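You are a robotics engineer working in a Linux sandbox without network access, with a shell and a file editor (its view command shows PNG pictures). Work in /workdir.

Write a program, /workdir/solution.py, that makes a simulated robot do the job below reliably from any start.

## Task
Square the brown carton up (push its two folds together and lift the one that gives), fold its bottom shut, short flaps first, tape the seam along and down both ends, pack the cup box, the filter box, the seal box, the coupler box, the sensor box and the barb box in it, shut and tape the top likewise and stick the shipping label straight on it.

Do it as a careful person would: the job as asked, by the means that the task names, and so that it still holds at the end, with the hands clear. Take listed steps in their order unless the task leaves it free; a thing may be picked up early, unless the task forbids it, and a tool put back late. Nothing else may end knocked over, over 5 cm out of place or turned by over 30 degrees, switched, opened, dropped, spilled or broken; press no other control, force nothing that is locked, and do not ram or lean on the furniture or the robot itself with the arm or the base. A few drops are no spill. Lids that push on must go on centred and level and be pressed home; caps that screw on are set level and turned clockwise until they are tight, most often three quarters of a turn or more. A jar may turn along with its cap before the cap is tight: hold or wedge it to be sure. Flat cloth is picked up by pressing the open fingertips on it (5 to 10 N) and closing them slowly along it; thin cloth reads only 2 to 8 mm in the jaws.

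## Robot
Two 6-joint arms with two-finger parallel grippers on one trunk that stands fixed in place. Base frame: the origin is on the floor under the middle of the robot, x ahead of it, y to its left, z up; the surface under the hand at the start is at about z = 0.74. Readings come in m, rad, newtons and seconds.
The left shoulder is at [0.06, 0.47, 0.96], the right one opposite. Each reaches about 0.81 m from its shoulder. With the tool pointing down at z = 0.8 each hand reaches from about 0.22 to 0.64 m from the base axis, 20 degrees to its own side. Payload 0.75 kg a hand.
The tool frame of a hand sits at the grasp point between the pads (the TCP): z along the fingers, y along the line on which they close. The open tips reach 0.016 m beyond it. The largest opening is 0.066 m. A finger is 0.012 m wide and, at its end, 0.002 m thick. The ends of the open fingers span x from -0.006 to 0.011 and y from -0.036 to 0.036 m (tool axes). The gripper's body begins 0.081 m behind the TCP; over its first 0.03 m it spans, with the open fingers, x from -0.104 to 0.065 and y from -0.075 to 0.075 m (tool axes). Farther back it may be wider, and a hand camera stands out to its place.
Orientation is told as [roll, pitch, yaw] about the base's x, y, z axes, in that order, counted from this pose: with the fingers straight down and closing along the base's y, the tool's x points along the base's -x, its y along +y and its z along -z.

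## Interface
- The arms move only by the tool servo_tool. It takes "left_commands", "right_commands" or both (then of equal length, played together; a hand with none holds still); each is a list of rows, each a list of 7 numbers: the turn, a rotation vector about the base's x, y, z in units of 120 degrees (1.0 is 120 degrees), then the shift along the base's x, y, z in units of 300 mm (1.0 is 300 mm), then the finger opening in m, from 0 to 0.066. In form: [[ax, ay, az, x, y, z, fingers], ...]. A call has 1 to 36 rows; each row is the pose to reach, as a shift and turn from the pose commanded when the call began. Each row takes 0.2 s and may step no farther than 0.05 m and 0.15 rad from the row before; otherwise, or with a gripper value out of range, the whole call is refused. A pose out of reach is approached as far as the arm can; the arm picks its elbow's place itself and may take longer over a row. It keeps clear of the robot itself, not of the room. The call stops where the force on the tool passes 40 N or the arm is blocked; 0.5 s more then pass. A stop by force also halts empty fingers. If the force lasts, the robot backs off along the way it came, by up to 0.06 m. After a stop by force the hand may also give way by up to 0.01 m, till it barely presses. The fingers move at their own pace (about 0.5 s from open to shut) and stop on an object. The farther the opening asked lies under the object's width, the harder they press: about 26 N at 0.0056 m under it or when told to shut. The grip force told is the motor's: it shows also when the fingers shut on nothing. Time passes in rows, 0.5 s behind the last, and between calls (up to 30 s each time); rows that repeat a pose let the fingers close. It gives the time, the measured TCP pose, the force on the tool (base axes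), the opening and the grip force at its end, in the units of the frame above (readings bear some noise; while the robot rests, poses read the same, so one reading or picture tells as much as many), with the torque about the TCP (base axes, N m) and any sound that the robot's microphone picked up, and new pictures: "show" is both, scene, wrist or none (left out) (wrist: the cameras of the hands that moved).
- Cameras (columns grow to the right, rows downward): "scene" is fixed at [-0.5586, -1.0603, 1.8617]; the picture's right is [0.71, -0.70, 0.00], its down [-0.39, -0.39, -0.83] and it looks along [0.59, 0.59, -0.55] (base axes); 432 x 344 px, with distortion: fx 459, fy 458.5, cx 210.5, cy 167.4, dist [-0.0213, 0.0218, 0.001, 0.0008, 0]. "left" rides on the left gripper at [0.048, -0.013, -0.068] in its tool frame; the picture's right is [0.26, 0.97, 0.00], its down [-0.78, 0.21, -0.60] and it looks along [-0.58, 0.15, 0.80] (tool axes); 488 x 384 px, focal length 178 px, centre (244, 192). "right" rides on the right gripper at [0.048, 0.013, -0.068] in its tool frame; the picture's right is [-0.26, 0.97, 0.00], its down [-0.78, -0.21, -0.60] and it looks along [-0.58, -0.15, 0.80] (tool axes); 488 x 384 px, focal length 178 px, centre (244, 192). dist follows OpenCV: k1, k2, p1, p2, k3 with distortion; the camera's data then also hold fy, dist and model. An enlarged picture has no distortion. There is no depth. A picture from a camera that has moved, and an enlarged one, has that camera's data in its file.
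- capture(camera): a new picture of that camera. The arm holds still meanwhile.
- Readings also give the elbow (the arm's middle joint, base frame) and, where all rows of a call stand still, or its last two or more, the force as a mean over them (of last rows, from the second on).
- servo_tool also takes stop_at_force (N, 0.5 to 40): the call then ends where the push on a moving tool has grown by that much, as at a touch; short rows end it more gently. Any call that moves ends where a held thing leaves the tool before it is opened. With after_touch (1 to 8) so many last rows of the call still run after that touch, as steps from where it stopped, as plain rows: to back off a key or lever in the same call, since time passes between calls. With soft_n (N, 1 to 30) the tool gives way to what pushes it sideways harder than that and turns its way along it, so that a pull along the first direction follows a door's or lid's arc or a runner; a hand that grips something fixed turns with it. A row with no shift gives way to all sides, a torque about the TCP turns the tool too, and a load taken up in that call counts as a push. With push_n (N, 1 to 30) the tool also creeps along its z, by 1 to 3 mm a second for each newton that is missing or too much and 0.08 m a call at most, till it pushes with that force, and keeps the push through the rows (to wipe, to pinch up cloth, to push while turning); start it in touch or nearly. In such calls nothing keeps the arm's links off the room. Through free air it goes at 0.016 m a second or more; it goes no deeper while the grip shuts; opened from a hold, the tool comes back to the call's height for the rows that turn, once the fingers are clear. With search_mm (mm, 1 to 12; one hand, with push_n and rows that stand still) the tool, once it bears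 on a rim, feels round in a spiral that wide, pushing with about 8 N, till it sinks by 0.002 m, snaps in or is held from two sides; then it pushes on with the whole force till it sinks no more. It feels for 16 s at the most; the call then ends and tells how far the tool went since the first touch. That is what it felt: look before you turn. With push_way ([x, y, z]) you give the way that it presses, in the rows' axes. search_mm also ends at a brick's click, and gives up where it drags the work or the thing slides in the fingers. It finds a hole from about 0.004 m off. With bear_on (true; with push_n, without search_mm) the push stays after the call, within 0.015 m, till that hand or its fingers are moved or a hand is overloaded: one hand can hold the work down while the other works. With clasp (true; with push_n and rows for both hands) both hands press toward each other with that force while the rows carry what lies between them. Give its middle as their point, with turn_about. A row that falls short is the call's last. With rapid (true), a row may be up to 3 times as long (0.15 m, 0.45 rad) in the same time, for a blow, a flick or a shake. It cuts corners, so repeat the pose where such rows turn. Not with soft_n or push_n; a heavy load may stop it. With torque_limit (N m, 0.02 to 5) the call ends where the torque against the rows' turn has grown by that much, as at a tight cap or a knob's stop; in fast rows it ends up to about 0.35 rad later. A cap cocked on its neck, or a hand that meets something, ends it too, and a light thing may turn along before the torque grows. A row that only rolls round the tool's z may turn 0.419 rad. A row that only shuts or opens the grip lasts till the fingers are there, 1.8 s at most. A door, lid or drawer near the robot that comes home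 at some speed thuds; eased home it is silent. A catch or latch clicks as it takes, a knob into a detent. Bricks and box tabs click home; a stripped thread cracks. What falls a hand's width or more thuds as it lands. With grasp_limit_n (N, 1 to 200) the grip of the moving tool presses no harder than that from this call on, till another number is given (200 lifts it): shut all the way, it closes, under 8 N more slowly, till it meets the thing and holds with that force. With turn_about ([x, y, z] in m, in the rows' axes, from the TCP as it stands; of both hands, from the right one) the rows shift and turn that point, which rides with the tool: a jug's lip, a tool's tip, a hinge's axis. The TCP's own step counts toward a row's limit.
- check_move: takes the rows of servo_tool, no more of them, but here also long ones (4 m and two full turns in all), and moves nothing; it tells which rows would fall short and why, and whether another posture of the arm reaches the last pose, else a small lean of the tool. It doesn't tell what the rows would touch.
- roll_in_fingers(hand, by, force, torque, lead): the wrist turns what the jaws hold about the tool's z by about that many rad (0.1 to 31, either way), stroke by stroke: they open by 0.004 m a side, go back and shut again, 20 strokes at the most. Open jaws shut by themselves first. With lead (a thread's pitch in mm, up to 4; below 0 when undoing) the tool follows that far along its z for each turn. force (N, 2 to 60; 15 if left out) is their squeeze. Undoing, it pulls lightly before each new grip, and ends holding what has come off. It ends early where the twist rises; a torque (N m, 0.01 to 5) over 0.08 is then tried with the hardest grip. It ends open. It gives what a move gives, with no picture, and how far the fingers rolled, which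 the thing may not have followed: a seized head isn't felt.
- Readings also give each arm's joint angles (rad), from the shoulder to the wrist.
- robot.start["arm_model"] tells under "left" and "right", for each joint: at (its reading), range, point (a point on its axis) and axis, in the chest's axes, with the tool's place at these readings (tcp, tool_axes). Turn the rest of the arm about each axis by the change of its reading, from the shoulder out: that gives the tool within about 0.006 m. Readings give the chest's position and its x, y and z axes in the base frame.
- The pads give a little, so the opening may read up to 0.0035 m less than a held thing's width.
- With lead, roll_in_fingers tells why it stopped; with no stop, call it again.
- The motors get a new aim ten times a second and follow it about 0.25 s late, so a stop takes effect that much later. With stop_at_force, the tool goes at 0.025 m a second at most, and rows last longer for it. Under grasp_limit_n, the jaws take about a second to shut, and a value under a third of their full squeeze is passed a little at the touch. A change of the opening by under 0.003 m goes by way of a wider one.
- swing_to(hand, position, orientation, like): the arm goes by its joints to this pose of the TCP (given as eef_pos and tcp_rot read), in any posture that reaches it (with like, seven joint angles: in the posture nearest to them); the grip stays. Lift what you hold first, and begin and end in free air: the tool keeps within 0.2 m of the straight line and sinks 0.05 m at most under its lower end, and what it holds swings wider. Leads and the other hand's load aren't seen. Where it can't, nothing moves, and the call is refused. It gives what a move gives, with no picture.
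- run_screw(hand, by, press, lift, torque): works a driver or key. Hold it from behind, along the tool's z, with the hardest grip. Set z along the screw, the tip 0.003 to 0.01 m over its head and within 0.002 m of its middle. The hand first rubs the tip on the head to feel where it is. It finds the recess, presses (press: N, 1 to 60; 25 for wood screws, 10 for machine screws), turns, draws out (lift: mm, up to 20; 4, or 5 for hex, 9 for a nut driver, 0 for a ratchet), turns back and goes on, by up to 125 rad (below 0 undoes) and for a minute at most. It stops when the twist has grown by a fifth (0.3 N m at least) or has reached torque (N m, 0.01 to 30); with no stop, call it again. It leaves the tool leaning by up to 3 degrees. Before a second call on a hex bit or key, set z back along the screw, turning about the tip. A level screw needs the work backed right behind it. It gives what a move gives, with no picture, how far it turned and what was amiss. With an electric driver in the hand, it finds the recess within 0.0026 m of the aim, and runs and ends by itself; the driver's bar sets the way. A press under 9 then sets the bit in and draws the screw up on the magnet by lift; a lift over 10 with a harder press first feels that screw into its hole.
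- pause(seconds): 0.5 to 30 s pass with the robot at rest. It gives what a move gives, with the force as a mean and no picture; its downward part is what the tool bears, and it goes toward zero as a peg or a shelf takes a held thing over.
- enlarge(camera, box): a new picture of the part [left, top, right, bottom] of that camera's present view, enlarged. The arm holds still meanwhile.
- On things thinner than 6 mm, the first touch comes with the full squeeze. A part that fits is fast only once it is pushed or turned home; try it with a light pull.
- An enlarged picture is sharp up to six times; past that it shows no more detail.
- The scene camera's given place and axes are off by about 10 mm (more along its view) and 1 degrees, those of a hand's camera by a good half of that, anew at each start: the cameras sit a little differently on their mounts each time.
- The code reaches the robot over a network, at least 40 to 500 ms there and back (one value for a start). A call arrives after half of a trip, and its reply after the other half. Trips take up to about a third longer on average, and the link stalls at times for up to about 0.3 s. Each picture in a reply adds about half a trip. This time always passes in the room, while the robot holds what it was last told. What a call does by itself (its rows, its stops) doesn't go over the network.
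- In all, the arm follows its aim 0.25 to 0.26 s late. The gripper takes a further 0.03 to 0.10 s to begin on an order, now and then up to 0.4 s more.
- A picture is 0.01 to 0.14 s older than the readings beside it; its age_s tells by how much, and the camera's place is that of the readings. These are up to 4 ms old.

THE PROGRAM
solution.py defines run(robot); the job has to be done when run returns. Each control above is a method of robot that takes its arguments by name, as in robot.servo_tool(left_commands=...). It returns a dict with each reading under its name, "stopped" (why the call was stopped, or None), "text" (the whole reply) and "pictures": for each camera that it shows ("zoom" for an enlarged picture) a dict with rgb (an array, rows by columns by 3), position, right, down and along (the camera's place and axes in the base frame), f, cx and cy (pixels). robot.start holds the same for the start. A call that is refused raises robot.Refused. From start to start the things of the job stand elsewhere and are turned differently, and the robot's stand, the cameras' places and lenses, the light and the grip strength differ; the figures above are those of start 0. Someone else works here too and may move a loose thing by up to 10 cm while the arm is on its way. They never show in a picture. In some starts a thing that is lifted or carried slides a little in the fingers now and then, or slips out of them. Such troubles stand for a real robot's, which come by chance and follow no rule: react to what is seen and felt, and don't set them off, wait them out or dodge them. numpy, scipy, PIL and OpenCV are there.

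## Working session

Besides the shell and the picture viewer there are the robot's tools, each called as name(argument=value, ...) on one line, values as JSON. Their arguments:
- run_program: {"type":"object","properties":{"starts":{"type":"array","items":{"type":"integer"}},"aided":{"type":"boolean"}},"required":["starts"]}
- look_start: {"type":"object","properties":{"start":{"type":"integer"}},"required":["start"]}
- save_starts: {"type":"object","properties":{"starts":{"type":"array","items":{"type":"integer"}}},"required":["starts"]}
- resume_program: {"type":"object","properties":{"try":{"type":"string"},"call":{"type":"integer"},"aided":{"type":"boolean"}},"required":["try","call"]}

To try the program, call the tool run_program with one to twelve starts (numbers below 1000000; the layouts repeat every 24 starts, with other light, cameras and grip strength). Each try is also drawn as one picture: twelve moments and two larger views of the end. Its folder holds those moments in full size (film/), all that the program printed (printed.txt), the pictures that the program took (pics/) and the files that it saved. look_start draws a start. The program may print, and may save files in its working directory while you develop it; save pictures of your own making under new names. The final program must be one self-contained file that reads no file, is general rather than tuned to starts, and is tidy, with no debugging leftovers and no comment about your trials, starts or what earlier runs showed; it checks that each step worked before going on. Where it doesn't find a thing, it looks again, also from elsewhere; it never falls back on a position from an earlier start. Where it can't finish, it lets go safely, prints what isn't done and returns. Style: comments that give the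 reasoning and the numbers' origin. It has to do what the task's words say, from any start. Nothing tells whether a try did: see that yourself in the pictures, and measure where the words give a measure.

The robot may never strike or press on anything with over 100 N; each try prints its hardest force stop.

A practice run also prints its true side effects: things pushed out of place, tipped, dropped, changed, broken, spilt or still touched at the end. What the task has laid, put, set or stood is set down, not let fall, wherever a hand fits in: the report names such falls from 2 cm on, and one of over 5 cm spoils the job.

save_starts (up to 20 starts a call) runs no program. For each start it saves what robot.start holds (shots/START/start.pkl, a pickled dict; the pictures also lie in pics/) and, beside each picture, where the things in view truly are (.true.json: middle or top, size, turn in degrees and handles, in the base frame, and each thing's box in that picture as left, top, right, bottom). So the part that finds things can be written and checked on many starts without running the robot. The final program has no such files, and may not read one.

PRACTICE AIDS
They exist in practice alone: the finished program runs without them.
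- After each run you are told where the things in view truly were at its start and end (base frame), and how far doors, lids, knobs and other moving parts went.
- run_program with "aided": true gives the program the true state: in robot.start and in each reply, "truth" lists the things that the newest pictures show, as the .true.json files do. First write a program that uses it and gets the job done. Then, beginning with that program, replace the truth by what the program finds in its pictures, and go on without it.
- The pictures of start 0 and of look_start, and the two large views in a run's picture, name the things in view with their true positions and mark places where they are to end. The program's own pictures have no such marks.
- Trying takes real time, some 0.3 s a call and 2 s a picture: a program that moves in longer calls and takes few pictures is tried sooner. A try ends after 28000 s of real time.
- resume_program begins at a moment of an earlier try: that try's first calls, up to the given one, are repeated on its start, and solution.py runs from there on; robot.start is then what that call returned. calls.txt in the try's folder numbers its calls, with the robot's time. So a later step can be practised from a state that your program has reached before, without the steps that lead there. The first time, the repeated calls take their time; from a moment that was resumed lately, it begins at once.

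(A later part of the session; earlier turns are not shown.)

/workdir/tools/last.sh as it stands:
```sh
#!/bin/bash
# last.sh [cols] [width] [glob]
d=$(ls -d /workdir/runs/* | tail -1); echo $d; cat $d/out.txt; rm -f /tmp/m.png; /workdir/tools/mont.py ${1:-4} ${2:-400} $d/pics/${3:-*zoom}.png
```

```bash
cd /workdir; for r in 024 025 026 028 029 030 031 032 033 034; do echo "=== $r"; cat runs/${r}_start20/sol.py; done
```

```text
=== 024
import sys
sys.path[:0]=["/workdir","/workdir/exp"]
from common import *
I=np.interp
def run(robot):
    b=FBot(robot,DQ[20],('020_start20',6))
    t=b.T['brown carton']; u=Rz(t['yaw'])@[1,0,0]; O=np.array(t['centre'])-0.11*u; O[2]=.74
    def stop(O,pitch,d=0,z=0.003):
        R=frame(sn(pitch)*u-cs(pitch)*up,y=-u); return tip(O+(d-.003)*u+z*up,R),R,0.002
    def C(O,th): return O+(0.22+0.16*cs(th))*u+(0.16*sn(th))*up
    def side(O,th,pitch,d=0,z=0):
        R=frame(-sn(pitch)*u-cs(pitch)*up,x=u); return tip(C(O,th)+0.006*R[:,0]-d*u+z*up,R),R,0.04
    def rep(): b.show('left'); b.show('right'); b.zoom(O+.2*u+.08*up,.25); b.tr()
    def sq(f,th): d=unit(C(O,th)-O); return {'left':f*d-(5 if th<35 else 0)*up,'right':-f*d}
    b.go(left=[stop(O,20,-.015,.05)],right=[side(O,2,15,-.012,.08)])
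    b.go(left=[stop(O,20,-.015)],right=[side(O,2,15,-.012,-.002)],step=.012)
    b.go(left=[stop(O,20,z=.001)],right=[side(O,2,15,z=-.002)],step=.005); b.go(left=(None,),hold=2,F={'left':-5*up}); rep()
    b.go(left=(None,),right=(None,),hold=4,F=sq(10,2)); rep()
    Ot=lambda t:O+I(t,[40,90],[0,.12])*u
    for ths,f in (((6,10,15),10),((20,30),8),((35,40),3),((50,60,70,80,90),2),((100,112),2)):
        b.go(left=[stop(Ot(t),I(t,[30,100],[20,52]),z=I(t,[30,40,90],[.001,.005,.008])) for t in ths],right=[side(Ot(t),t,I(t,[10,80],[15,45]),z=-I(t,[10,90],[0,.008])) for t in ths],step=.008,F=sq(f,ths[-1])); rep()
    O1=Ot(90)
    b.go(left=[stop(O1,52,-.04,.03),stop(O1,52,-.25,.15)],step=.02,F={'left':[0,0,0]}); rep()
    for ths in ((120,130,140,150),(155,)):
        b.go(right=[side(O1,t,45,d=-I(t,[112,150],[0,.008]),z=-I(t,[112,150],[.008,0])) for t in ths],step=.008); rep()
    b.go(right=[side(O1,t,45,d=-.01,z=I(t,[100,150],[.02,0])) for t in range(150,85,-10)],step=.012,F={'right':[0,0,0]}); b.tr()
    b.go(right=side(O1,90,45,-.05,.05)); rep()
    b.take(robot.pause(seconds=20),'p'); b.tr()
=== 025
import sys
sys.path[:0]=["/workdir","/workdir/exp"]
from common import *
def run(robot):
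    b=FBot(robot,DQ[20],('024_start20',33))
    c=np.array([0.4335,0.047,0.823]); Z=Rz(6)
    def rep(): b.show('left'); b.show('right'); b.zoom([.42,0,.88],.25); b.tr(); walls(b)
    def cl(c,Z,a,d=0):
        o={}; M=Z@Ry(a)
        for h,k in (('left',1),('right',-1)):
            R=M@frame([0,-k*cs(I(a,[0,90],[20,0])),-sn(I(a,[0,90],[20,0]))],x=-up); o[h]=(tip(c+M@[0,k*(0.1135+d)-.004,0.035],R),R,0.055)
        return o
    def both(L,**kw): return b.go(left=[x['left'] for x in L],right=[x['right'] for x in L],**kw)
    w=cl(c+.1*up,Z,0,.04); jgo(b,left=w['left'],right=w['right'])
    both([cl(c,Z,0,.02)]); both([cl(c,Z,0)],step=.006)
    y=Z[:,1]; both([cl(c,Z,0)],hold=3,F={'left':-5*y,'right':5*y}); rep()
    c1=np.array([0.42,0.02,0.74])
    hgt=lambda a:0.74+0.083*cs(a)+0.128*sn(a)
    for A in ((0,15,30,45),(60,75,90)):
        both([cl(np.r_[(c+(c1-c)*a/90)[:2],hgt(a)+.012],Rz(6-a/15),a) for a in A],step=.01,rstep=.07); rep()
    Z=np.eye(3); c=c1+.128*up
    both([cl(c,Z,90)],step=.004); both([cl(c,Z,90,.003)],hold=3,F={'left':0*y,'right':0*y}); both([cl(c,Z,90,.04)],step=.01); rep()
    def sh(a,r=.055,d=0):
        o={}
        for h,k in (('left',1),('right',-1)):
            e=I(a,[0,90,135],[30,55,62]); R=frame([0,-k*cs(e),-sn(e)],x=-up)
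            o[h]=(tip(c+[0,k*(.11-r*sn(a)+(.004+d)*cs(a)),.0425+r*cs(a)+(.004+d)*sn(a)],R),R,0.02)
        return o
    w=sh(0,d=.04); jgo(b,left=w['left'],right=w['right'])
    for top in (45,90,135):
        both([sh(a) for a in range(0,top+1,15)],step=.01); rep()
        both([sh(a,d=.005) for a in range(top,-1,-15)],step=.02); rep()
=== 026
import sys
sys.path[:0]=["/workdir","/workdir/exp"]
from common import *
def run(robot):
    b=FBot(robot,DQ[20],('025_start20',46))
    def rep(): b.show('left'); b.show('right'); b.zoom([.39,-.04,.92],.2); b.tr()
    def pinch(B,z,g):
        o={}
        for h,k in (('left',1),('right',-1)):
            R=B.R(0,-15,-B.n); o[h]=(B.P(k*.1115,0,.062+z),R,g)
        return o
    Bt=lambda t:Box(np.array([.419,.0205])*(1-t)+t*np.array([.39,-.04]),89+56*t,.9165)
    w=pinch(Bt(0),.06,.05); b.go(left=(b.cmd['left'][0]+.16*up,),right=(b.cmd['right'][0]+.16*up,)); jgo(b,**w)
    both(b,[pinch(Bt(0),0,.05)],step=.02); both(b,[pinch(Bt(0),0,0)],hold=4); rep()
    both(b,[pinch(Bt(t),.012,0) for t in np.linspace(0,1,12)]+[pinch(Bt(1),0,0)],step=.008,rstep=.08)
    B=Bt(1); both(b,[pinch(B,0,.04)],hold=3); both(b,[pinch(B,.06,.04)]); rep(); walls(b)
    RL=B.R(25,8,B.n); RR=B.R(-25,-15,-B.n); g=.06
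    def arc(k,a,r,d=0,n=0): return B.P(k*(.1115-r*sn(a)+(.003+d)*cs(a)),n,-.0055+r*cs(a)+(.003+d)*sn(a))
    def sh(a,d=0,z=0):
        return {'left':finger(arc(1,a,.06,d,-.005)+z*up,RL,g,B.s),'right':(tip(arc(-1,a,I(a,[0,60],[.06,.04]),d,.012)+z*up,RR),RR,.002)}
    jgo(b,**sh(0,.015,.07)); both(b,[sh(0,.015)],step=.02)
    both(b,[sh(a) for a in range(0,89,11)],step=.01); rep()
    b.go(left=finger(B.P(-.05,-.005,0),RL,g,-B.s),step=.006); rep()
    p,R=b.cmd['right']; R2=B.R(0,-55,-up)
    def larc(k,a,r,d=0,x=0): return B.P(x,k*(.0815-r*sn(a)+(.006+d)*cs(a)),r*cs(a)+(.006+d)*sn(a))
    b.go(right=[(p+B.V(-.1,0,.04),),(p+B.V(-.12,-.05,.12),)],step=.02); rep()
    jgo(b,right=(tip(larc(-1,0,.06,.04,-.03),R2),R2,.02))
    b.go(right=[(tip(larc(-1,a,.06,0,-.03),R2),R2) for a in range(0,51,10)],step=.008); rep()
    p,R=b.cmd['left']; b.go(left=(p-.14*R[:,2],),step=.015); rep()
    R3=B.R(35,0,-up)
    def lf(a,d=0,z=0): R=B.R(35,I(a,[60,90],[25,0]),B.s); return finger(larc(1,a,I(a,[60,90],[.06,.052]),d,.05)+z*up,R,.05,B.n)
    jgo(b,left=lf(0,.015,.06)); b.go(left=lf(0,.015),step=.02)
    b.go(left=[lf(a) for a in range(0,91,10)],right=[(tip(larc(-1,min(a+50,90),.06,0,-.03),R2),R2) for a in range(0,91,10)],step=.008); rep()
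    b.go(left=(None,),hold=3,F={'left':-4*up})
    p,R=b.cmd['right']; b.go(right=(p+B.V(0,-.12,.08),)); rep(); walls(b)
=== 028
import sys
sys.path[:0]=["/workdir","/workdir/exp"]
from common import *
def run(robot):
    b=FBot(robot,DQ[20],('026_start20',56))
    B=Box([.388,-.0325],145.3,.9165); M=np.c_[B.s,B.n,up]
    def rep(z=1):
        for h in H: print('   ',h[0],'d',((b.pose(h)[0]-b.cmd[h][0])@M*1e3).round(),'Fest',(fest(b,h)@M).round(1),end='')
        print()
        if z: b.zoom([.39,-.04,.92],.2)
        b.tr()
    g=.06; RL=B.R(42,0,-up); RRf=lambda a:B.R(I(a,[0,80],[0,-25]),I(a,[20,80],[-30,-21]),-B.n)
    def sh(a,d=0,z=0):
        return {'right':finger(sarc(B,-1,a,.06,d,.02)+z*up,RRf(a),g,-B.s),'left':(tip(sarc(B,1,a,.055,d+.003,.02)+z*up,RL),RL,.05)}
    jgo(b,**sh(0,.015,.04)); both(b,[sh(0,.015)],step=.02); both(b,[sh(0)],step=.006)
    for A in ((5,15),(30,45),(60,75,88)):
        a=A[-1]; f=.16/.06
        both(b,[sh(a) for a in A],step=.006,F={'left':f*B.V(-cs(a),0,-sn(a)),'right':f*B.V(cs(a),0,-sn(a))}); rep(a>80)
    RR=RRf(90)
    b.go(right=[finger(B.P(.045,.02,.018),RR,g,B.s),finger(B.P(.05,.02,0),RR,g,B.s)],step=.006); rep()
    p,R=b.cmd['left']
    b.go(left=[(p+B.V(.02,0,.03),),(p+B.V(.12,0,.06),)],right=(None,),step=.02,F={'left':Z3,'right':-4*up}); rep()
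    def pin(a,g,out=0):
        e=B.V(0,-sn(a),cs(a)); z=-(cs(25)*B.s+sn(25)*e); R=frame(z,x=-e)
        return larc(B,1,a,.055,0,.095)-out*z,R,g
    b.go(left=[pin(0,.04,.06)]); b.go(left=[pin(0,.04)],step=.015); b.go(left=pin(0,0),hold=4); rep()
    b.go(left=[pin(a,0) for a in range(0,41,10)],step=.006); rep()
    p,R=b.cmd['right']; b.go(right=[(p-.04*R[:,2],),(p+B.V(0,-.07,.13),),(p+B.V(0,-.2,.13),)],step=.015,F={'right':Z3}); rep()
    b.go(left=[pin(a,0) for a in (50,60)],step=.006); rep(0)
    R2=B.R(0,-40,-up); nf=lambda a,d=0:(tip(larc(B,-1,a,.06,.006+d,.02),R2),R2,.02)
    jgo(b,right=nf(0,.04)); b.go(right=nf(0),step=.01)
    for A in ((5,15),(30,45),(60,75,90)):
        a=A[-1]; f=.22/.06*B.V(0,cs(a),-sn(a))
        b.go(right=[nf(a) for a in A],left=(None,),step=.006,F={'right':f,'left':-f*[1,1,0]}); rep(a>40)
    walls(b)
=== 029
import sys
sys.path[:0]=["/workdir","/workdir/exp"]
from common import *
def run(robot):
    b=FBot(robot,DQ[20],('028_start20',84))
    B=Box([.390,-.027],146.6,.9165); M=np.c_[B.s,B.n,up]
    def rep(z=1):
        for h in H: print('   ',h[0],'d',((b.pose(h)[0]-b.cmd[h][0])@M*1e3).round(),'Fest',(fest(b,h)@M).round(1),end='')
        print()
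        if z: b.zoom([.39,-.04,.92],.2)
        b.tr()
    def pin(a,g,out=0):
        e=B.V(0,-sn(a),cs(a)); z=-(cs(25)*B.s+sn(25)*e); R=frame(z,x=-e)
        return larc(B,1,a,.055,0,.095)-out*z,R,g
    b.go(left=[pin(a,0) for a in (50,40,30)],step=.008); b.go(left=pin(30,.04),hold=2); b.go(left=pin(30,.04,.07),step=.02); rep()
    def lf(a,d=0,z=0,g=.01,x=.08): R=B.R(40,I(a,[30,90],[25,8]),B.s); return tip(larc(B,1,a,.05,.006+d,x)+z*up,R),R,g
    jgo(b,left=lf(30,.03,.03,x=.14)); b.go(left=[lf(30,.03),lf(30)],step=.015)
    b.go(left=[lf(a) for a in range(30,91,10)],step=.006,F={'left':-5*up}); rep()
    R=B.R(40,8,B.s)
    b.go(left=[finger(B.P(.08,.034,.002),R,g,B.n) for g in np.linspace(.01,.066,12)]); 
    R=B.R(40,0,B.s)
    b.go(left=finger(B.P(.08,.034,.002),R,.066,B.n),rstep=.04,F={'left':-10*up}); rep(0)
    p,R=b.cmd['right']; b.go(right=[(p+B.V(0,-.03,.05),),(p+B.V(-.1,-.05,.12),)],step=.015,F={'right':Z3}); rep()
    g=b.T['red tape gun']; print(g); G=Rz(g['yaw']); hp=np.array(g['handles'][0])+G@[0.045,0,-0.007]
    R=G@Ry(-35)@R0@Rz(180)
    jgo(b,right=(hp+0.22*up,R,0.06))
    b.go(right=(hp,),step=0.02,hold=1); b.show('right')
    b.go(right=(None,None,0),hold=3); b.show('right'); b.tr()
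    b.load['right']=(.35,np.array([-.05,0,.05]))
    b.go(right=(hp+[0,0,0.25],),step=0.015); b.show('right'); b.tr()
    jgo(b,right=gun(B.P(-.16,0,-.03),B.s,0)); rep()
=== 030
import sys
sys.path[:0]=["/workdir","/workdir/exp"]
from common import *
def run(robot):
    b=FBot(robot,DQ[20],('029_start20',104))
    B=Box([.386,-.030],147,.9165); M=np.c_[B.s,B.n,up]
    def rep(z=1):
        if z: b.zoom([.45,-.07,.92],.13)
        o,_=gunpose(b); p,R=b.pose('right'); print('   roller',((p+R@o-B.c)@M*1e3).round(),'F',(b.F('right')@M).round(1))
        b.tr()
    gp=gunpose(b); rep(0); b.fo['right']=gp[0]; b.load['right']=(.35,gp[0]+gp[1]@[-.125,.045,0])
    at=lambda a,z,al=0:gunat(gp,B.P(a,0,z),B.s,al)
    b.go(right=at(-.14,-.05),step=.01); rep(0)
    b.go(right=at(-.125,-.05),step=.005); b.go(right=(None,),hold=4,F={'right':5*B.s}); rep()
    b.go(right=at(-.125,-.0),step=.005); rep()
    b.go(right=[at(-.113-.012*cs(t),.012*sn(t)) for t in range(0,91,15)],F={'right':-8*up}); rep()
    b.go(right=at(-.07,.012,10),step=.005); rep()
    b.go(right=at(-.02,.012,20),step=.005); rep()
    b.cap('left')
=== 031
import sys
sys.path[:0]=["/workdir","/workdir/exp"]
from common import *
def run(robot):
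    b=FBot(robot,DQ[20],('030_start20',110))
    B=Box([.386,-.030],147,.9165); M=np.c_[B.s,B.n,up]
    def rep(z=1):
        if z: b.zoom([.40,-.04,.92],.16); b.take(robot.enlarge(camera='left',box=[150,130,310,260]),'z')
        o,_=gunpose(b); p,R=b.pose('right'); print('   roller',((p+R@o-B.c)@M*1e3).round(),'F',(b.F('right')@M).round(1))
        b.tr()
    gp=gunpose(b); b.fo['right']=gp[0]
    at=lambda a,z,al=0:gunat(gp,B.P(a,0,z),B.s,al)
    b.go(right=at(-.125,.025),step=.005,F={'right':3*up}); rep(0)
    b.go(right=at(-.10,.022),step=.005,F={'right':3*B.s}); rep(0)
    b.go(right=at(-.095,.014),step=.003);  b.go(right=(None,),hold=3,F={'right':3*B.s-5*up}); rep()
    b.go(right=at(-.05,.014,-10),step=.005); rep()
    b.go(right=at(-.0,.014,-20),step=.005); rep()
    p,R=b.cmd['left']; b.go(left=(p+.01*up,),step=.002,F={'left':Z3}); rep(0)
    b.go(left=(p+.04*up,),step=.005); rep()
    b.take(robot.pause(seconds=10),'p'); rep(0)
=== 032
import sys
sys.path[:0]=["/workdir","/workdir/exp"]
from common import *
def run(robot):
    b=FBot(robot,DQ[20],('031_start20',127))
    B=Box([.386,-.029],147,.9165); M=np.c_[B.s,B.n,up]
    def rep(z=1):
        if z: b.zoom([.32,.01,.92],.16)
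        o,_=gunpose(b); p,R=b.pose('right'); print('   roller',((p+R@o-B.c)@M*1e3).round(),'F',(b.F('right')@M).round(1))
        b.tr()
    gp=gunpose(b); b.fo['right']=gp[0]
    at=lambda a,z,al=0:gunat(gp,B.P(a,0,z),B.s,al)
    R=B.R(25,25,B.s); R=frame(R[:,2],x=B.s)
    p=tip(B.P(.02,.065,.002),R)
    b.go(left=[(p+B.V(.06,.02,.04),R,0.0),(p+.02*up,)],right=at(.02,.014,-20),step=.015,F={'right':-5*up}); b.go(left=(p,),step=.005); b.go(left=(None,),hold=4,F={'left':-10*up}); rep()
    b.go(right=at(.06,.014,15),step=.005,rstep=.05); rep(0)
    b.go(right=at(.105,.014,45),step=.005,rstep=.05); rep()
    b.go(right=(None,),hold=2,F={'right':Z3})
    b.go(right=[at(.113+.014*sn(t),.014*cs(t),48) for t in range(0,91,15)],rstep=.05); rep(0)
    b.go(right=at(.126,-.008,48),hold=2,F={'right':-2*B.s}); rep()
    b.go(right=at(.126,-.05,48),step=.004); rep()
    for al in (42,36,30,24):
        b.go(right=at(.126+max(0,.0266*cs(al+23)-.012),-.05,al),rstep=.03); rep(0)
    b.go(right=at(.15,-.05,24),step=.004,F={'right':Z3}); rep()
    b.go(right=[at(.18,-.02,24),at(.18,.08,24)],step=.008); rep()
    b.go(right=at(-.1,.12,-20),step=.02); rep()
=== 033
import sys
sys.path[:0]=["/workdir","/workdir/exp"]
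from common import *
def run(robot):
    b=FBot(robot,DQ[20],('032_start20',134))
    B=Box([.386,-.029],147,.9165); M=np.c_[B.s,B.n,up]
    def rep(z=1):
        if z: b.zoom([.30,.02,.90],.10)
        o,_=gunpose(b); p,R=b.pose('right'); print('   roller',((p+R@o-B.c)@M*1e3).round(),'F',(b.F('right')@M).round(1))
    gp=gunpose(b); b.fo['right']=gp[0]
    at=lambda a,z,al=0:gunat(gp,B.P(a,0.004,z),B.s,al)
    b.go(right=(None,),hold=2,F={'right':Z3})
    b.go(right=[at(.113+.014*sn(t),.014*cs(t),48) for t in range(0,91,15)],rstep=.05); rep(0)
    b.go(right=at(.126,-.012,48),hold=2,F={'right':-2*B.s}); rep(0)
    for f in (3,4,5,6):
        print(f); b.go(right=at(.126,-.012,48),hold=2,F={'right':-f*B.s}); rep(0)
    rep(); b.tr()
    b.go(right=at(.126,-.05,48),step=.004); rep()
    for al in (45,42,39,36,33):
        print(al); b.go(right=at(.126+max(0,.0266*cs(al+23)-.012),-.05,al),rstep=.03); rep(0)
    b.go(right=at(.15,-.05,33),step=.004,F={'right':Z3}); rep()
    b.go(right=[at(.16,-.02,24),at(.16,.05,24)],step=.008)
    b.go(right=at(-.05,.05,-20),step=.02); rep(); b.tr()
    b.go(left=(b.cmd['left'][0]+.05*up,),F={'left':Z3},step=.01)
    R=B.R(35,35,-up)
    jgo(b,left=(B.P(.2,.08,.0),R,.066),show='wrist')
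=== 034
import sys
sys.path[:0]=["/workdir","/workdir/exp"]
from common import *
def run(robot):
    b=FBot(robot,DQ[20],('029_start20',104))
    B=Box([.386,-.030],147,.9165); M=np.c_[B.s,B.n,up]
    gp=gunpose(b); b.fo['right']=gp[0]; b.load['right']=(.35,gp[0]+gp[1]@[-.125,.045,0])
    def rep():
        p,R=b.pose('right'); g=b.T['red tape gun']; v=R.T@(np.array(g['centre'])-g['handles'][0])
        q=b.q('right'); p0,R0_,P,A=b.kin['right'].fk(q+b.dq['right'],True); lev=np.cross(A[0],p+R@gp[0]-P[0])@B.s
        print('   roller',((p+R@gp[0]-B.c)@M*1e3).round(),'F from q1 %.1f'%((b.qm['right'][0]-q[0])/COMP[0]/lev),'pry %.1f'%np.degrees((-v[1]-.0165)/.0935))
    at=lambda a,z,al=0:gunat(gp,B.P(a,0,z),B.s,al)
    b.go(right=at(-.14,-.055),step=.01)
    for f in (1,1.5,2,2.5,3,3.5,4,4.5,5):
        print('f',f)
        b.go(right=at(-.126,-.055),step=.005); b.go(right=(None,),hold=4,F={'right':f*B.s}); rep()
        r=b.go(right=at(-.126,-.015),step=.004); rep()
        if 'rip' in r['text']: break
        b.go(right=[at(-.135,-.015),at(-.135,-.055)],step=.01,F={'right':Z3})
    b.go(right=at(-.126,-.001),step=.004); rep()
    b.go(right=at(-.126,-.001),hold=2,F={'right':Z3})
    b.go(right=[at(-.126,.02),at(-.105,.02)],step=.004); rep()
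    x=-.105
    for f in (0,1,2,3,4):
        print('top',f); b.go(right=at(x,.014),hold=3,F={'right':-f*up}); x+=.025; b.go(right=at(x,.014,-10),step=.004); rep()
    b.go(right=at(x,.04,-10),step=.004,F={'right':Z3}); rep(); b.zoom([.40,-.04,.92],.16); b.take(robot.enlarge(camera='left',box=[150,130,310,260]),'z')
    b.go(right=at(x,.06,-30),step=.004); rep(); b.zoom([.40,-.04,.92],.16); b.take(robot.enlarge(camera='left',box=[150,130,310,260]),'z')
    p,R=b.cmd['right']; b.go(right=(p-.12*B.n,),step=.008); rep(); b.zoom([.40,-.04,.92],.16); b.take(robot.enlarge(camera='left',box=[150,130,310,260]),'z')
```

```bash
cd /workdir; for r in 035 036 037 039 040 041 042; do echo "=== $r"; cat runs/${r}_start20/sol.py; done; cat runs/042_start20/out.txt; cat tools/l.sh tools/lay.py
```

```text
=== 035
import sys
sys.path[:0]=["/workdir","/workdir/exp"]
from common import *
def run(robot):
    b=FBot(robot,DQ[20],('029_start20',98))
    g=b.T['red tape gun']; G=Rz(g['yaw']); h0=np.array(g['handles'][0])
    for beta,xt,zt in ((30,.056,-.018),(30,.056,-.010),(20,.054,-.018),(40,.056,-.018)):
        R=G@Ry(-beta)@R0@Rz(180); hp=tip(h0+G@[xt,0,zt],R); b.load['right']=None
        b.go(right=[(hp+.05*up,R,.045),(hp,)],step=0.02,hold=1)
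        b.go(right=(None,None,0),hold=3); b.show('right'); gunpose(b,1)
        if beta==30 and zt<-.015: b.cap('right'); b.zoom(hp,.08)
        b.load['right']=(.35,np.array([.05,0,.03]))
        b.go(right=(hp+[0,0,0.12],),step=0.02); gunpose(b,1)
        for t in (2,10):
            b.take(robot.pause(seconds=t),'p'); gunpose(b,1)
        b.cap('right')
        o,Gt=gunpose(b); R=G@Gt.T; p=h0+G@[.235,-.034,0]-R@o
        b.go(right=[(p+.03*up,R),(p,)],step=.01); b.load['right']=None; b.go(right=(None,None,.045),hold=2); b.tr()
        g=b.T['red tape gun']; G=Rz(g['yaw']); h0=np.array(g['handles'][0])
    R=G@Rx(50)@R0@Rz(-90)
    b.go(right=(p+.12*up,None,.066)); jgo(b,right=(h0+G@[.03,-.02,.05],R),show='wrist')
=== 036
import sys
sys.path[:0]=["/workdir","/workdir/exp"]
from common import *
def run(robot):
    b=FBot(robot,DQ[20],('029_start20',98))
    B=Box([.386,-.030],147,.9165); M=np.c_[B.s,B.n,up]
    g=b.T['red tape gun']; G=G0=Rz(g['yaw']); h0=h00=np.array(g['handles'][0])
    b.go(left=(None,),hold=3,F={'left':-14*up})
    for beta,xt,zt in ((30,.056,-.010),(30,.056,-.005),(15,.054,-.010),(15,.054,-.005),(0,.052,-.010)):
        print('---',beta,zt)
        R=G@Ry(-beta)@R0@Rz(180); hp=tip(h0+G@[xt,0,zt],R); b.load['right']=None
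        b.go(right=[(hp+.05*up,R,.045),(hp,)],step=0.02,hold=1)
        b.go(right=(None,None,0),hold=3); gunpose(b,1)
        b.load['right']=(.35,np.array([.05,0,.03]))
        b.go(right=(hp+[0,0,0.25],),step=0.02); b.take(robot.pause(seconds=5),'p'); gp=gunpose(b,1)
        at=lambda a,z,al=0:gunat(gp,B.P(a,-.04,z),B.s,al)
        jgo(b,right=at(-.17,-.03)); gp=gunpose(b,1); b.fo['right']=gp[0]
        def rep():
            p,R=b.pose('right'); g=b.T['red tape gun']; v=R.T@(np.array(g['centre'])-g['handles'][0])
            q=b.q('right'); p0,R0_,P,A=b.kin['right'].fk(q+b.dq['right'],True); lev=np.cross(A[0],p+R@gp[0]-P[0])@B.s
            print('   roller',((p+R@gp[0]-B.c)@M*1e3).round(),'F from q1 %.1f'%((b.qm['right'][0]-q[0])/COMP[0]/lev),'pry %.1f'%np.degrees((-v[1]-.0165)/.0935),b.r['right_finger_gap'],b.r['right_grasp_force'])
        b.go(right=at(-.126,-.045,-8),step=.006)
        for f,z in ((3,-.02),(5,-.045),(7,-.02),(9,-.045)):
            b.go(right=at(-.126,z,-8),step=.004,F={'right':f*B.s}); rep()
        b.go(right=at(-.17,-.03),step=.006,F={'right':Z3})
        o,Gt=gunpose(b,1); R=G0@Gt.T; p=h00+G0@[.235,-.034,0]-R@o
        jgo(b,right=(p+.25*up,R)); o,Gt=gunpose(b,1); R=G0@Gt.T; p=h00+G0@[.235,-.034,0]-R@o
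        b.go(right=[(p+.03*up,R),(p,)],step=.015); b.load['right']=None; b.go(right=(None,None,.045),hold=2); b.tr()
        g=b.T['red tape gun']; G=Rz(g['yaw']); h0=np.array(g['handles'][0])
        t=b.T['inside']; B=Box(t['top'],t['yaw']+180,.9165)
=== 037
import sys
sys.path[:0]=["/workdir","/workdir/exp"]
from common import *
def run(robot):
    b=FBot(robot,DQ[20],('033_start20',154))
    B=Box([.388,-.028],147,.9165); M=np.c_[B.s,B.n,up]
    def rep(z=1):
        for h in H: print('   ',h[0],'d',((b.pose(h)[0]-b.cmd[h][0])*1e3).round(),b.q(h).round(1),end='')
        print()
        if z: b.zoom([.39,.02,.88],.25)
        b.tr()
    b.go(left=(b.cmd['left'][0]+B.V(0,.08,.06),),F={'left':Z3},step=.01)
    G0=Rz(7); h00=np.array([.438,-.283,.769])+G0@[-.0935,-.0165,0]
    o,Gt=gunpose(b,1); R=G0@Gt.T; p=h00+G0@[.235,-.034,0]-R@o
    jgo(b,right=(p+.25*up,R)); o,Gt=gunpose(b,1); R=G0@Gt.T; p=h00+G0@[.235,-.034,0]-R@o
    b.go(right=[(p+.03*up,R),(p,)],step=.015); b.load['right']=None; b.go(right=(None,None,.045),hold=2); b.go(right=(p+.24*up,)); b.tr()
    sq=lambda az,f=6:{'left':-f*Rz(az)[:,0],'right':f*Rz(az)[:,0]}
    c0=B.c[:2]; c1=np.array([.40,.06])
    def hang(u,z,d=0):
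        B=Box(c0+(c1-c0)*u,147-57*u,.9165); o={}
        for h,k in (('left',1),('right',-1)):
            R=B.R(k*20,-25 if k<0 else 0,k*B.s); o[h]=(tip(B.P(k*(.1135+d+.005),0,z-.028),R),R,.03)
        return o
    jgo(b,**hang(0,.07,.02)); both(b,[hang(0,0,.015)],step=.015); both(b,[hang(0,0)],step=.005); both(b,[hang(0,0)],hold=4,F=sq(147,4)); rep()
    both(b,[hang(0,.01)],step=.005)
    for U in (np.linspace(0,.5,5),np.linspace(.5,1,5)): both(b,[hang(u,.01) for u in U],step=.01,rstep=.08,F=sq(147-57*U[-1],4)); rep(0)
    both(b,[hang(1,0)],step=.004); both(b,[hang(1,0,.003)],hold=3,F=sq(0,0)); both(b,[hang(1,0,.04)],step=.01); rep()
    t=b.T['inside']; print(t); c0=np.array(t['top'][:2]); az=t['yaw']+180
    def cl(c,az,a,z,t,d=0):
        o={}; B=Box(c,az,z); T=rv(B.s*rad(a))
        for h,k in (('left',1),('right',-1)):
            R=T@frame(B.V(-k*cs(t),0,-sn(t)),x=-up); o[h]=(tip(B.P(k*(.1135+d),0,0),R),R,.06)
        return o
    z0=.85; z1=.74+.9185-z0
    both(b,[cl(c0,az,0,z0,20,.02)],step=.02); both(b,[cl(c0,az,0,z0,20)],step=.005); both(b,[cl(c0,az,0,z0,20)],hold=4,F=sq(az)); rep()
    hg=lambda a:.74+.083*abs(sn(a))+max((z0-.74)*cs(a),-(z1-.74)*cs(a))+.012
    for A in ((0,15,30,45,60),(75,90,105,120),(135,150,165,180)):
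        both(b,[cl(c0,az,a,hg(a),I(a,[0,180],[20,-30])) for a in A],step=.01,rstep=.08); rep()
    both(b,[cl(c0,az,180,z1,-30)],step=.004); both(b,[cl(c0,az,180,z1,-30,.003)],hold=3,F=sq(0,0)); both(b,[cl(c0,az,180,z1+.01,-30,.04),cl(c0,az,180,z1+.16,-30,.04)],step=.015); rep(); t=b.T['inside']; print(t)
    B=Box(t['top'],t['yaw']%180,.836)
    def pinch(a,g,out=0):
        o={}
        for h,k in (('left',1),('right',-1)):
            e=B.V(-k*sn(a),0,cs(a)); z=-(cs(15)*e-sn(15)*B.n); R=frame(z,x=-B.n); o[h]=(B.P(k*.1115,0,-.0055)+.062*e-out*z,R,g)
        return o
    jgo(b,**pinch(0,.05,.07)); both(b,[pinch(0,.05)],step=.02); both(b,[pinch(0,.008)],hold=3); rep()
    for A in ((-15,-30,-45),(-60,-75)): both(b,[pinch(a,.008) for a in A],step=.006); rep()
    both(b,[pinch(a,.008) for a in (-60,-45,-38)]+[pinch(-38,.04),pinch(-38,.04,.06)],step=.01); rep()
=== 039
import sys
sys.path[:0]=["/workdir","/workdir/exp"]
from common import *
def run(robot):
    b=FBot(robot,DQ[20],('037_start20',197))
    def rep(z=1):
        for h in H: print('   ',h[0],'d',((b.pose(h)[0]-b.cmd[h][0])*1e3).round(),b.q(h).round(1),end='')
        print()
        if z: b.zoom([.39,.05,.85],.22)
        b.tr()
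    t=b.T['inside']; B=Box(t['top'],t['yaw']%180,.836)
    def lp(a,d=0,z=0):
        o={}
        for h,k in (('left',1),('right',-1)):
            R=B.R(k*35,0,k*B.s); o[h]=(tip(larc(B,k,a,.058,-.005-d,k*.005)+z*up,R),R,.002)
        return o
    f=lambda a:{h:4*B.V(0,k*cs(a),sn(a)) for h,k in (('left',1),('right',-1))}
    b.go(left=(b.cmd['left'][0]+.05*up,),right=(b.cmd['right'][0]+.05*up,))
    jgo(b,**lp(0,.02,.06)); both(b,[lp(0,.02),lp(0,.008)],step=.02)
    for A in ((0,-15),(-30,-45),(-60,-75,-85)): both(b,[lp(a) for a in A],step=.006,F=f(A[-1])); rep()
    both(b,[lp(a,.01) for a in (-60,-45,-20)],step=.01,F={h:Z3 for h in H}); rep()
    b.go(left=(b.cmd['left'][0]+.08*up,),right=(b.cmd['right'][0]+.08*up,))
    jgo(b,right=([.35,-.3,1.0],R0))
    t=b.T['inside']; B=Box(t['top'],t['yaw']%180,.836)
    names=sorted([n for n in b.T if n.endswith(' box')],key=lambda n:-np.hypot(b.T[n]['centre'][0]-.06,b.T[n]['centre'][1]-.47))
    for n,(a,m) in zip(names,[(a,m) for a in (-.052,.01,.072) for m in (.029,-.029)]):
        t=b.T[n]; x=Rz(t['yaw'])[:,0]; x=x*np.sign(x@[-1,1,0]); R=frame(-up,x=x); p=np.array(t['centre']); p[2]=.783
        jgo(b,left=(np.r_[p[:2],.96],R,.06)); b.go(left=(p,),step=.03); b.go(left=(None,None,.034),hold=3); b.show('left'); b.go(left=(np.r_[p[:2],.97],))
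        R=B.R(-a*170,-m*250,B.s); p=B.P(a,m,-.836+.787)
        jgo(b,left=(p-.185*R[:,2],R)); b.go(left=(p,),step=.02); b.show('left'); b.go(left=(None,None,.048),hold=2); b.go(left=(p-.185*R[:,2],))
    jgo(b,left=([.35,.3,1.0],R0)); rep()
=== 040
import sys
sys.path[:0]=["/workdir","/workdir/exp"]
from common import *
def run(robot):
    b=FBot(robot,DQ[20],('039_start20',208))
    def rep(z=1):
        for h in H: print('   ',h[0],'d',((b.pose(h)[0]-b.cmd[h][0])*1e3).round(),b.q(h).round(1),end='')
        print()
        if z: b.zoom([.39,.05,.85],.22)
        b.tr()
    t=b.T['inside']; B=Box(t['top'],t['yaw']%180,.836)
    b.go(left=(b.cmd['left'][0]+.08*up,),right=(b.cmd['right'][0]+.08*up,))
    jgo(b,right=([.35,-.3,1.0],R0))
    t=b.T['inside']; B=Box(t['top'],t['yaw']%180,.836)
    names=sorted([n for n in b.T if n.endswith(' box')],key=lambda n:-np.hypot(b.T[n]['centre'][0]-.06,b.T[n]['centre'][1]-.47))
    for n,(a,m) in zip(names,[(a,m) for a in (-.052,.01,.072) for m in (.029,-.029)]):
        t=b.T[n]; x=Rz(t['yaw'])[:,0]; x=x*np.sign(x@[-1,1,0]); R=frame(-up,x=x); p=np.array(t['centre']); p[2]=.783
        jgo(b,left=(np.r_[p[:2],.96],R,.06)); b.go(left=(p,),step=.03); b.go(left=(None,None,.034),hold=3); b.show('left'); b.go(left=(np.r_[p[:2],.97],))
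        R=B.R(-a*170,-m*250,B.s); p=B.P(a,m,-.836+.787)
        jgo(b,left=(p-.185*R[:,2],R)); b.go(left=(p,),step=.02); b.show('left'); b.go(left=(None,None,.048),hold=2); b.go(left=(p-.185*R[:,2],))
    jgo(b,left=([.35,.3,1.0],R0)); rep()
=== 041
import sys
sys.path[:0]=["/workdir","/workdir/exp"]
from common import *
def run(robot):
    b=FBot(robot,DQ[20],('037_start20',160))
    B=Box([.389,-.016],147,.9185); M=np.c_[B.s,B.n,up]
    def rep(z=1):
        b.show('right')
        if z: b.zoom(b.pose('right')[0],.12); b.cap('right')
        print({k:v for k,v in b.T['shipping label'].items() if k not in('box','name')})
    t=b.T['shipping label']; L=Rz(t['yaw']+90); c=np.array(t['centre']); print(t,b.T['label feeder'])
    tilt=14; yaw=60
    Rl=frame([cs(tilt)*cs(yaw),cs(tilt)*sn(yaw),-sn(tilt)],y=-up); pl=np.array([-.045,-.022,0])
    print(Rl)
    def at(c,L,g,out=0): R=L@Rl; return tip(c+L@(pl-out*np.array([cs(yaw),sn(yaw),0])),R),R,g
    jgo(b,right=at(c+.12*up,L,.024,.04)); b.go(right=at(c,L,.024,.04)); rep()
    b.go(right=at(c,L,.024),step=.008); rep()
    b.go(right=at(c,L,0),hold=3); rep()
    b.go(right=at(c+.02*up,L,0),step=.004); rep()
    b.go(right=at(c+.06*up,L,0),step=.004); rep()
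    b.go(right=at(c+.2*up,L,0),step=.01); rep()
=== 042
import sys
sys.path[:0]=["/workdir","/workdir/exp"]
from common import *
def run(robot):
    b=FBot(robot,DQ[20],('037_start20',160))
    B=Box([.390,-.015],147,.9185); M=np.c_[B.s,B.n,up]
    def rep(z=1):
        b.show('right')
        if z: b.zoom(np.array(b.T['shipping label']['centre']),.12)
        print('    ',[v for k,v in b.T['shipping label'].items() if k not in('box','name','size')],b.T['label feeder']['centre'])
    t=b.T['shipping label']; L=Rz(t['yaw']+90); c=np.array(t['centre'])
    yaw=55; d=np.array([cs(yaw),sn(yaw),0]); Rl=frame(d,y=up); pl=np.array([-.043,-.022,0]); hinge=np.array([-.030,0,0])
    def at(c,L,g,out=0,phi=22): T=Ry(phi); R=L@T@Rl; return tip(c+L@(hinge+T@(pl-hinge)-out*d),R),R,g
    jgo(b,right=at(c+.12*up,L,.03,.04)); b.go(right=at(c,L,.03,.04))
    b.go(right=at(c-.004*up,L,.03),step=.008); rep()
    b.go(right=at(c,L,0),hold=3); rep(); b.cap('right')
    for z,x in ((.01,.001),(.02,.003),(.035,.008),(.05,.016),(.07,.025),(.1,.025)):
        b.go(right=at(c+z*up+x*L[:,0],L,0),step=.004); rep(z in(.02,.05))
    b.go(right=at(c+.2*up,L,0,phi=0),step=.01); rep(0)
    L=Rz(147-180); c=B.P(0,-.04,0)
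    b.go(right=at(c+.07*up,L,0,phi=0),step=.015); rep(); b.cap('right')
    b.go(right=at(c+.07*up,L,0,phi=-15),step=.015); rep(0)
    R=B.R(40,45,-up); jgo(b,left=(B.P(.03,.07,.06),R,0.066)); b.cap('left')
    for z in (.04,.025,.015,.008):
        b.go(right=at(c+z*up,L,0,phi=0),step=.005); rep(z<.01); b.cap('left')
jgo right [-0.9   0.21  2.37  1.17  1.56 -0.73]
[164]  r 358 -492 820 | d -1 -1 0 | F 0 -1 2 | g 29.9
     [[0.409, -0.455, 0.815], -89.0, 0, [0.814, 0.816]] [0.435, -0.455, 0.777]
[166]  r 358 -491 819 | d -1 0 -4 | F 3 -1 -8 | g 5.2
     [[0.41, -0.455, 0.819], -89.0, 1, [0.816, 0.822]] [0.436, -0.455, 0.778]
[169]  r 360 -490 827 | d 0 1 -6 | F 8 0 -17 | g 4.2
     [[0.414, -0.455, 0.824], -90.0, 5, [0.817, 0.831]] [0.436, -0.455, 0.783]
[170]  r 363 -490 836 | d 0 1 -8 | F 6 -1 -18 | g 3.3
     [[0.416, -0.455, 0.829], -91.0, 10, [0.819, 0.84]] [0.435, -0.456, 0.787]
[172]  r 365 -489 861 | d -2 1 2 | F 0 0 -2 | g 0.0
     [[0.411, -0.455, 0.841], -91.0, 61, [0.815, 0.867]] [0.424, -0.456, 0.777]
[173]  r 374 -490 874 | d -1 0 0 | F -2 0 -2 | g 0.0
     [[0.423, -0.458, 0.847], -88.0, 35, [0.815, 0.88]] [0.424, -0.456, 0.777]
[175]  r 384 -491 893 | d 0 0 0 | F 0 1 -2 | g 0.0
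     [[0.431, -0.459, 0.864], -87.0, 38, [0.829, 0.9]] [0.424, -0.456, 0.777]
[176]  r 384 -489 924 | d 0 1 0 | F 3 -2 -3 | g 0.0
     [[0.431, -0.458, 0.894], -87.0, 38, [0.859, 0.93]] [0.424, -0.456, 0.777]
[177]  r 358 -490 1014 | d 1 1 -1 | F 3 -1 -1 | g 0.0
     [[0.413, -0.46, 1.002], -92.0, 19, [0.984, 1.02]] [0.424, -0.456, 0.777]
IK short right 0.3529 [ 1.54  0.24  2.62  3.05  1.46 -1.83]
[178]  r 56 -61 982 | d -249 -11 -7 | F 1 -2 2 | g 0.0
     [[0.08, -0.015, 0.982], -59.0, 10, [0.969, 0.995]] [0.424, -0.456, 0.777]
IK short right 0.3466 [ 1.5   0.36  2.57  3.05  1.62 -1.98]
[181]  r 73 -53 979 | d -233 -3 -4 | F 0 0 1 | g 0.0
     [[0.099, -0.008, 0.985], -65.0, 14, [0.964, 1.005]] [0.424, -0.456, 0.777]
jgo left [ 0.66  0.28  1.74  1.08  0.69 -1.51]
IK short right 0.3505 [ 1.53  0.32  2.62  3.05  1.49 -1.75]
[184]  r 58 -60 955 | d -247 -11 -3 | F 1 2 -4 | g 0.0
     [[0.082, -0.015, 0.953], -58.0, 13, [0.94, 0.966]] [0.424, -0.456, 0.777]
IK short right 0.3502 [ 1.53  0.37  2.62  3.05  1.51 -1.71]
[186]  r 59 -61 941 | d -246 -12 -3 | F 0 -2 2 | g 0.0
     [[0.082, -0.016, 0.935], -58.0, 14, [0.921, 0.95]] [0.424, -0.456, 0.777]
IK short right 0.3494 [ 1.53  0.4   2.61  3.05  1.52 -1.69]
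[188]  r 58 -61 932 | d -247 -11 -2 | F 0 -2 2 | g 0.0
     [[0.08, -0.016, 0.925], -57.0, 15, [0.91, 0.94]] [0.424, -0.456, 0.777]
IK short right 0.349 [ 1.53  0.42  2.61  3.05  1.53 -1.67]
[190]  r 59 -61 925 | d -246 -12 -2 | F -1 -2 3 | g 0.0
     [[0.082, -0.017, 0.916], -57.0, 16, [0.9, 0.932]] [0.424, -0.456, 0.777]
#!/bin/bash
/workdir/tools/last.sh ${1:-5} ${2:-310} "${3:-*zoom}" | sed 's/[bflr][bt]f=0 //g' | cut -c1-150
import json,glob,numpy as np,pickle
L={}
for s in range(24):
    T={}
    for f in glob.glob('/workdir/shots/%d/pics/*.true.json'%s):
        for t in json.load(open(f))['things']: T[t['name']]=t
    L[s]=T
    def f(n,k='centre'):
        return '%.2f %5.2f %4d'%(T[n][k][0],T[n][k][1],T[n]['yaw']) if n in T else '      -        '
    bx=[T[n]['centre'] for n in T if n.endswith(' box')]
    print('%2d'%s,'in',f('brown carton inside','top'),'| gun',f('red tape gun'),'| board',f('parts board'),'| lab',f('shipping label'),'| minbox y %.2f'%min([b[1] for b in bx]+[9]),len(bx))
pickle.dump(L,open('/workdir/lay.pkl','wb'))
```

```bash
cd /workdir; python3 tools/lay.py; cat tools/mont.py tools/last.sh; python3 tools/mont.py 3 520 shots/20/pics/000_scene.png shots/20/pics/000_left.png shots/20/pics/000_right.png shots/2/pics/000_scene.png shots/2/pics/000_left.png shots/2/pics/000_right.png; cat shots/20/pics/000_scene.true.json | head -c 3000
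```

```text
 0 in 0.36  0.09  -75 | gun       -         | board       -         | lab 0.47 -0.47 -106 | minbox y 0.30 6
 1 in 0.39  0.06  -76 | gun       -         | board 0.56  0.43  118 | lab 0.46 -0.45 -116 | minbox y 0.34 6
 2 in 0.44  0.14  -95 | gun       -         | board       -         | lab 0.54 -0.48  -72 | minbox y 0.39 6
 3 in 0.42  0.10  -87 | gun       -         | board       -         | lab 0.42 -0.45  -88 | minbox y 0.39 6
 4 in 0.45  0.07  -96 | gun       -         | board       -         | lab 0.54 -0.46  -81 | minbox y 0.30 6
 5 in 0.44 -0.01  -78 | gun       -         | board 0.52  0.28 -114 | lab 0.51 -0.58  -77 | minbox y 0.20 6
 6 in 0.40  0.11  -99 | gun       -         | board 0.44  0.44 -142 | lab 0.41 -0.47  -78 | minbox y 0.34 6
 7 in 0.44  0.13  -93 | gun       -         | board 0.56  0.41  -93 | lab 0.43 -0.40  -88 | minbox y 0.36 6
 8 in 0.37  0.17  -92 | gun       -         | board 0.48  0.47 -136 | lab 0.43 -0.38  -62 | minbox y 0.38 6
 9 in 0.38  0.13  -89 | gun       -         | board 0.52  0.44  123 | lab 0.50 -0.39  -84 | minbox y 0.35 6
10 in 0.34  0.09  -90 | gun       -         | board       -         | lab 0.42 -0.43  -90 | minbox y 0.32 6
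11 in 0.38  0.22 -103 | gun       -         | board 0.53  0.52  -46 | lab 0.43 -0.41 -104 | minbox y 0.43 6
12 in 0.34  0.07  -89 | gun       -         | board       -         | lab 0.41 -0.52 -106 | minbox y 0.32 6
13 in 0.37 -0.05  -65 | gun       -         | board 0.53  0.30  -25 | lab 0.45 -0.54 -105 | minbox y 0.22 6
14 in 0.41  0.16  -91 | gun       -         | board       -         | lab 0.50 -0.41 -114 | minbox y 0.37 6
15 in 0.42  0.03  -85 | gun       -         | board 0.49  0.40  153 | lab 0.57 -0.51  -84 | minbox y 0.30 6
16 in 0.38  0.12 -110 | gun       -         | board       -         | lab 0.42 -0.43  -90 | minbox y 0.39 6
17 in 0.42  0.06  -80 | gun       -         | board 0.48  0.39  -58 | lab 0.43 -0.50  -83 | minbox y 0.31 6
18 in 0.37  0.07  -74 | gun       -         | board       -         | lab 0.40 -0.47  -94 | minbox y 0.29 6
19 in 0.47  0.18  -90 | gun       -         | board 0.63  0.46 -174 | lab 0.47 -0.46  -72 | minbox y 0.37 6
20 in 0.37  0.05  -74 | gun       -         | board 0.51  0.40  132 | lab 0.41 -0.46  -89 | minbox y 0.30 6
21 in 0.41  0.17 -116 | gun       -         | board 0.38  0.40  -93 | lab 0.48 -0.51  -78 | minbox y 0.35 6
22 in 0.42  0.12  -79 | gun       -         | board 0.52  0.48  -92 | lab 0.56 -0.50  -80 | minbox y 0.43 6
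23 in 0.49 -0.01  -90 | gun       -         | board 0.54  0.28 -175 | lab 0.57 -0.53  -90 | minbox y 0.19 6
#!/usr/bin/env python3
"""mont.py cols width file... -> /tmp/m.png"""
import sys
from PIL import Image, ImageDraw
cols=int(sys.argv[1]); w=int(sys.argv[2]); fs=sys.argv[3:]
h=int(w*0.79)
M=Image.new('RGB',(w*cols,h*((len(fs)+cols-1)//cols)))
for i,f in enumerate(fs):
    im=Image.open(f).convert('RGB'); s=min(w/im.size[0],h/im.size[1])
    im=im.resize((int(im.size[0]*s),int(im.size[1]*s)),Image.LANCZOS)
    ImageDraw.Draw(im).text((3,3),'/'.join(f.replace('/pics','').split('/')[-2:]),fill=(255,255,0))
    M.paste(im,((i%cols)*w,(i//cols)*h))
M.save('/tmp/m.png')
#!/bin/bash
# last.sh [cols] [width] [glob]
d=$(ls -d /workdir/runs/* | tail -1); echo $d; cat $d/out.txt; rm -f /tmp/m.png; /workdir/tools/mont.py ${1:-4} ${2:-400} $d/pics/${3:-*zoom}.png
{"time_s": 0.0, "things": [{"name": "brown carton", "centre": [0.409, 0.059, 0.742], "size": [0.22, 0.096, 0.004], "yaw": -74.0, "tilt": 0, "foot_top_z": [0.74, 0.743]}, {"name": "cup box", "centre": [0.599, 0.407, 0.765], "size": [0.056, 0.04, 0.035], "yaw": 135.0, "tilt": 0, "foot_top_z": [0.748, 0.783], "box": [110, 164, 127, 181]}, {"name": "brown carton inside", "top": [0.369, 0.047, 0.823], "size": [0.208, 0.148], "yaw": -74.0}, {"name": "filter box", "centre": [0.535, 0.478, 0.765], "size": [0.056, 0.04, 0.035], "yaw": 128.0, "tilt": 0, "foot_top_z": [0.748, 0.783], "box": [107, 189, 119, 197]}, {"name": "seal box", "centre": [0.539, 0.354, 0.765], "size": [0.056, 0.04, 0.035], "yaw": 130.0, "tilt": 0, "foot_top_z": [0.748, 0.783], "box": [130, 170, 147, 188]}, {"name": "coupler box", "centre": [0.475, 0.425, 0.765], "size": [0.056, 0.04, 0.035], "yaw": 137.0, "tilt": 0, "foot_top_z": [0.748, 0.783], "box": [122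, 198, 133, 210]}, {"name": "sensor box", "centre": [0.479, 0.3, 0.765], "size": [0.056, 0.04, 0.035], "yaw": 136.0, "tilt": 0, "foot_top_z": [0.748, 0.783], "box": [151, 176, 167, 193]}, {"name": "barb box", "centre": [0.416, 0.372, 0.765], "size": [0.056, 0.04, 0.035], "yaw": 129.0, "tilt": 0, "foot_top_z": [0.748, 0.783], "box": [143, 200, 159, 219]}, {"name": "shipping label", "centre": [0.409, -0.455, 0.815], "size": [0.076, 0.114, 0.0], "yaw": -89.0, "tilt": 0, "foot_top_z": [0.814, 0.816], "box": [324, 74, 357, 108]}, {"name": "brown carton front bottom flap", "centre": [0.324, 0.034, 0.742], "handles": [[0.283, 0.059, 0.742]], "moves": "turns", "axis": [-0.28, 0.96, 0.0], "pivot": [0.363, 0.046, 0.742], "now": 0.0, "shut_open": [90.0, 0.0], "box": [220, 165, 258, 210]}, {"name": "brown carton left bottom flap", "centre": [0.319, 0.064, 0.748], "handles": [[0.296, 0.031, 0.749]], "moves": "turns", "axis": [0.28, -0.96, 0.03], "pivot": [0.358, 0.076, 0.748], "now": 0.0, "shut_open": [90.0, 0.0], "box": [215, 165, 257, 210]}, {"name": "brown carton back bottom flap", "centre": [0.369, -0.119, 0.751], "handles": [[0.348, -0.163, 0.751]], "moves": "turns", "axis": [0.28, -0.96, 0.0], "pivot": [0.408, -0.108, 0.751], "now": 0.0, "shut_open": [90.0, 0.0], "box": [243, 124, 294, 174]}, {"name": "brown carton left wall", "centre": [0.401, 0.088, 0.748], "moves": "turns", "axis": [-0.96, -0.28, 0.0], "pivot": [0.423, 0.011, 0.749], "now": 2.0, "shut_open": [90.0, 0.0], "box": [196, 149, 241, 196]}, {"name": "brown carton back wall", "centre": [0.454, -0.094, 0.751], "moves": "turns", "axis": [-0.96, -0.28, 0.0], "pivot": [0.485, -0.2, 0.749], "now": 178.0, "shut_open": [90.0, 0.0], "box": [223, 107, 279, 165]}, {"name": "parts board", "centre": [0.513, 0.395, 0.744], "size":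 [0.2, 0.25, 0.008], "yaw": 132.0, "tilt": 0, "foot_top_z": [0.74, 0.748], "box": [106, 157, 173, 226]}, {"name": "brown carton left top flap", "centre": [0.482, 0.112, 0.748], "handles": [[0.513, 0.121, 0.748]], "moves": "turns", "axis": [-0.28, 0.96, -0.03], "piv
```

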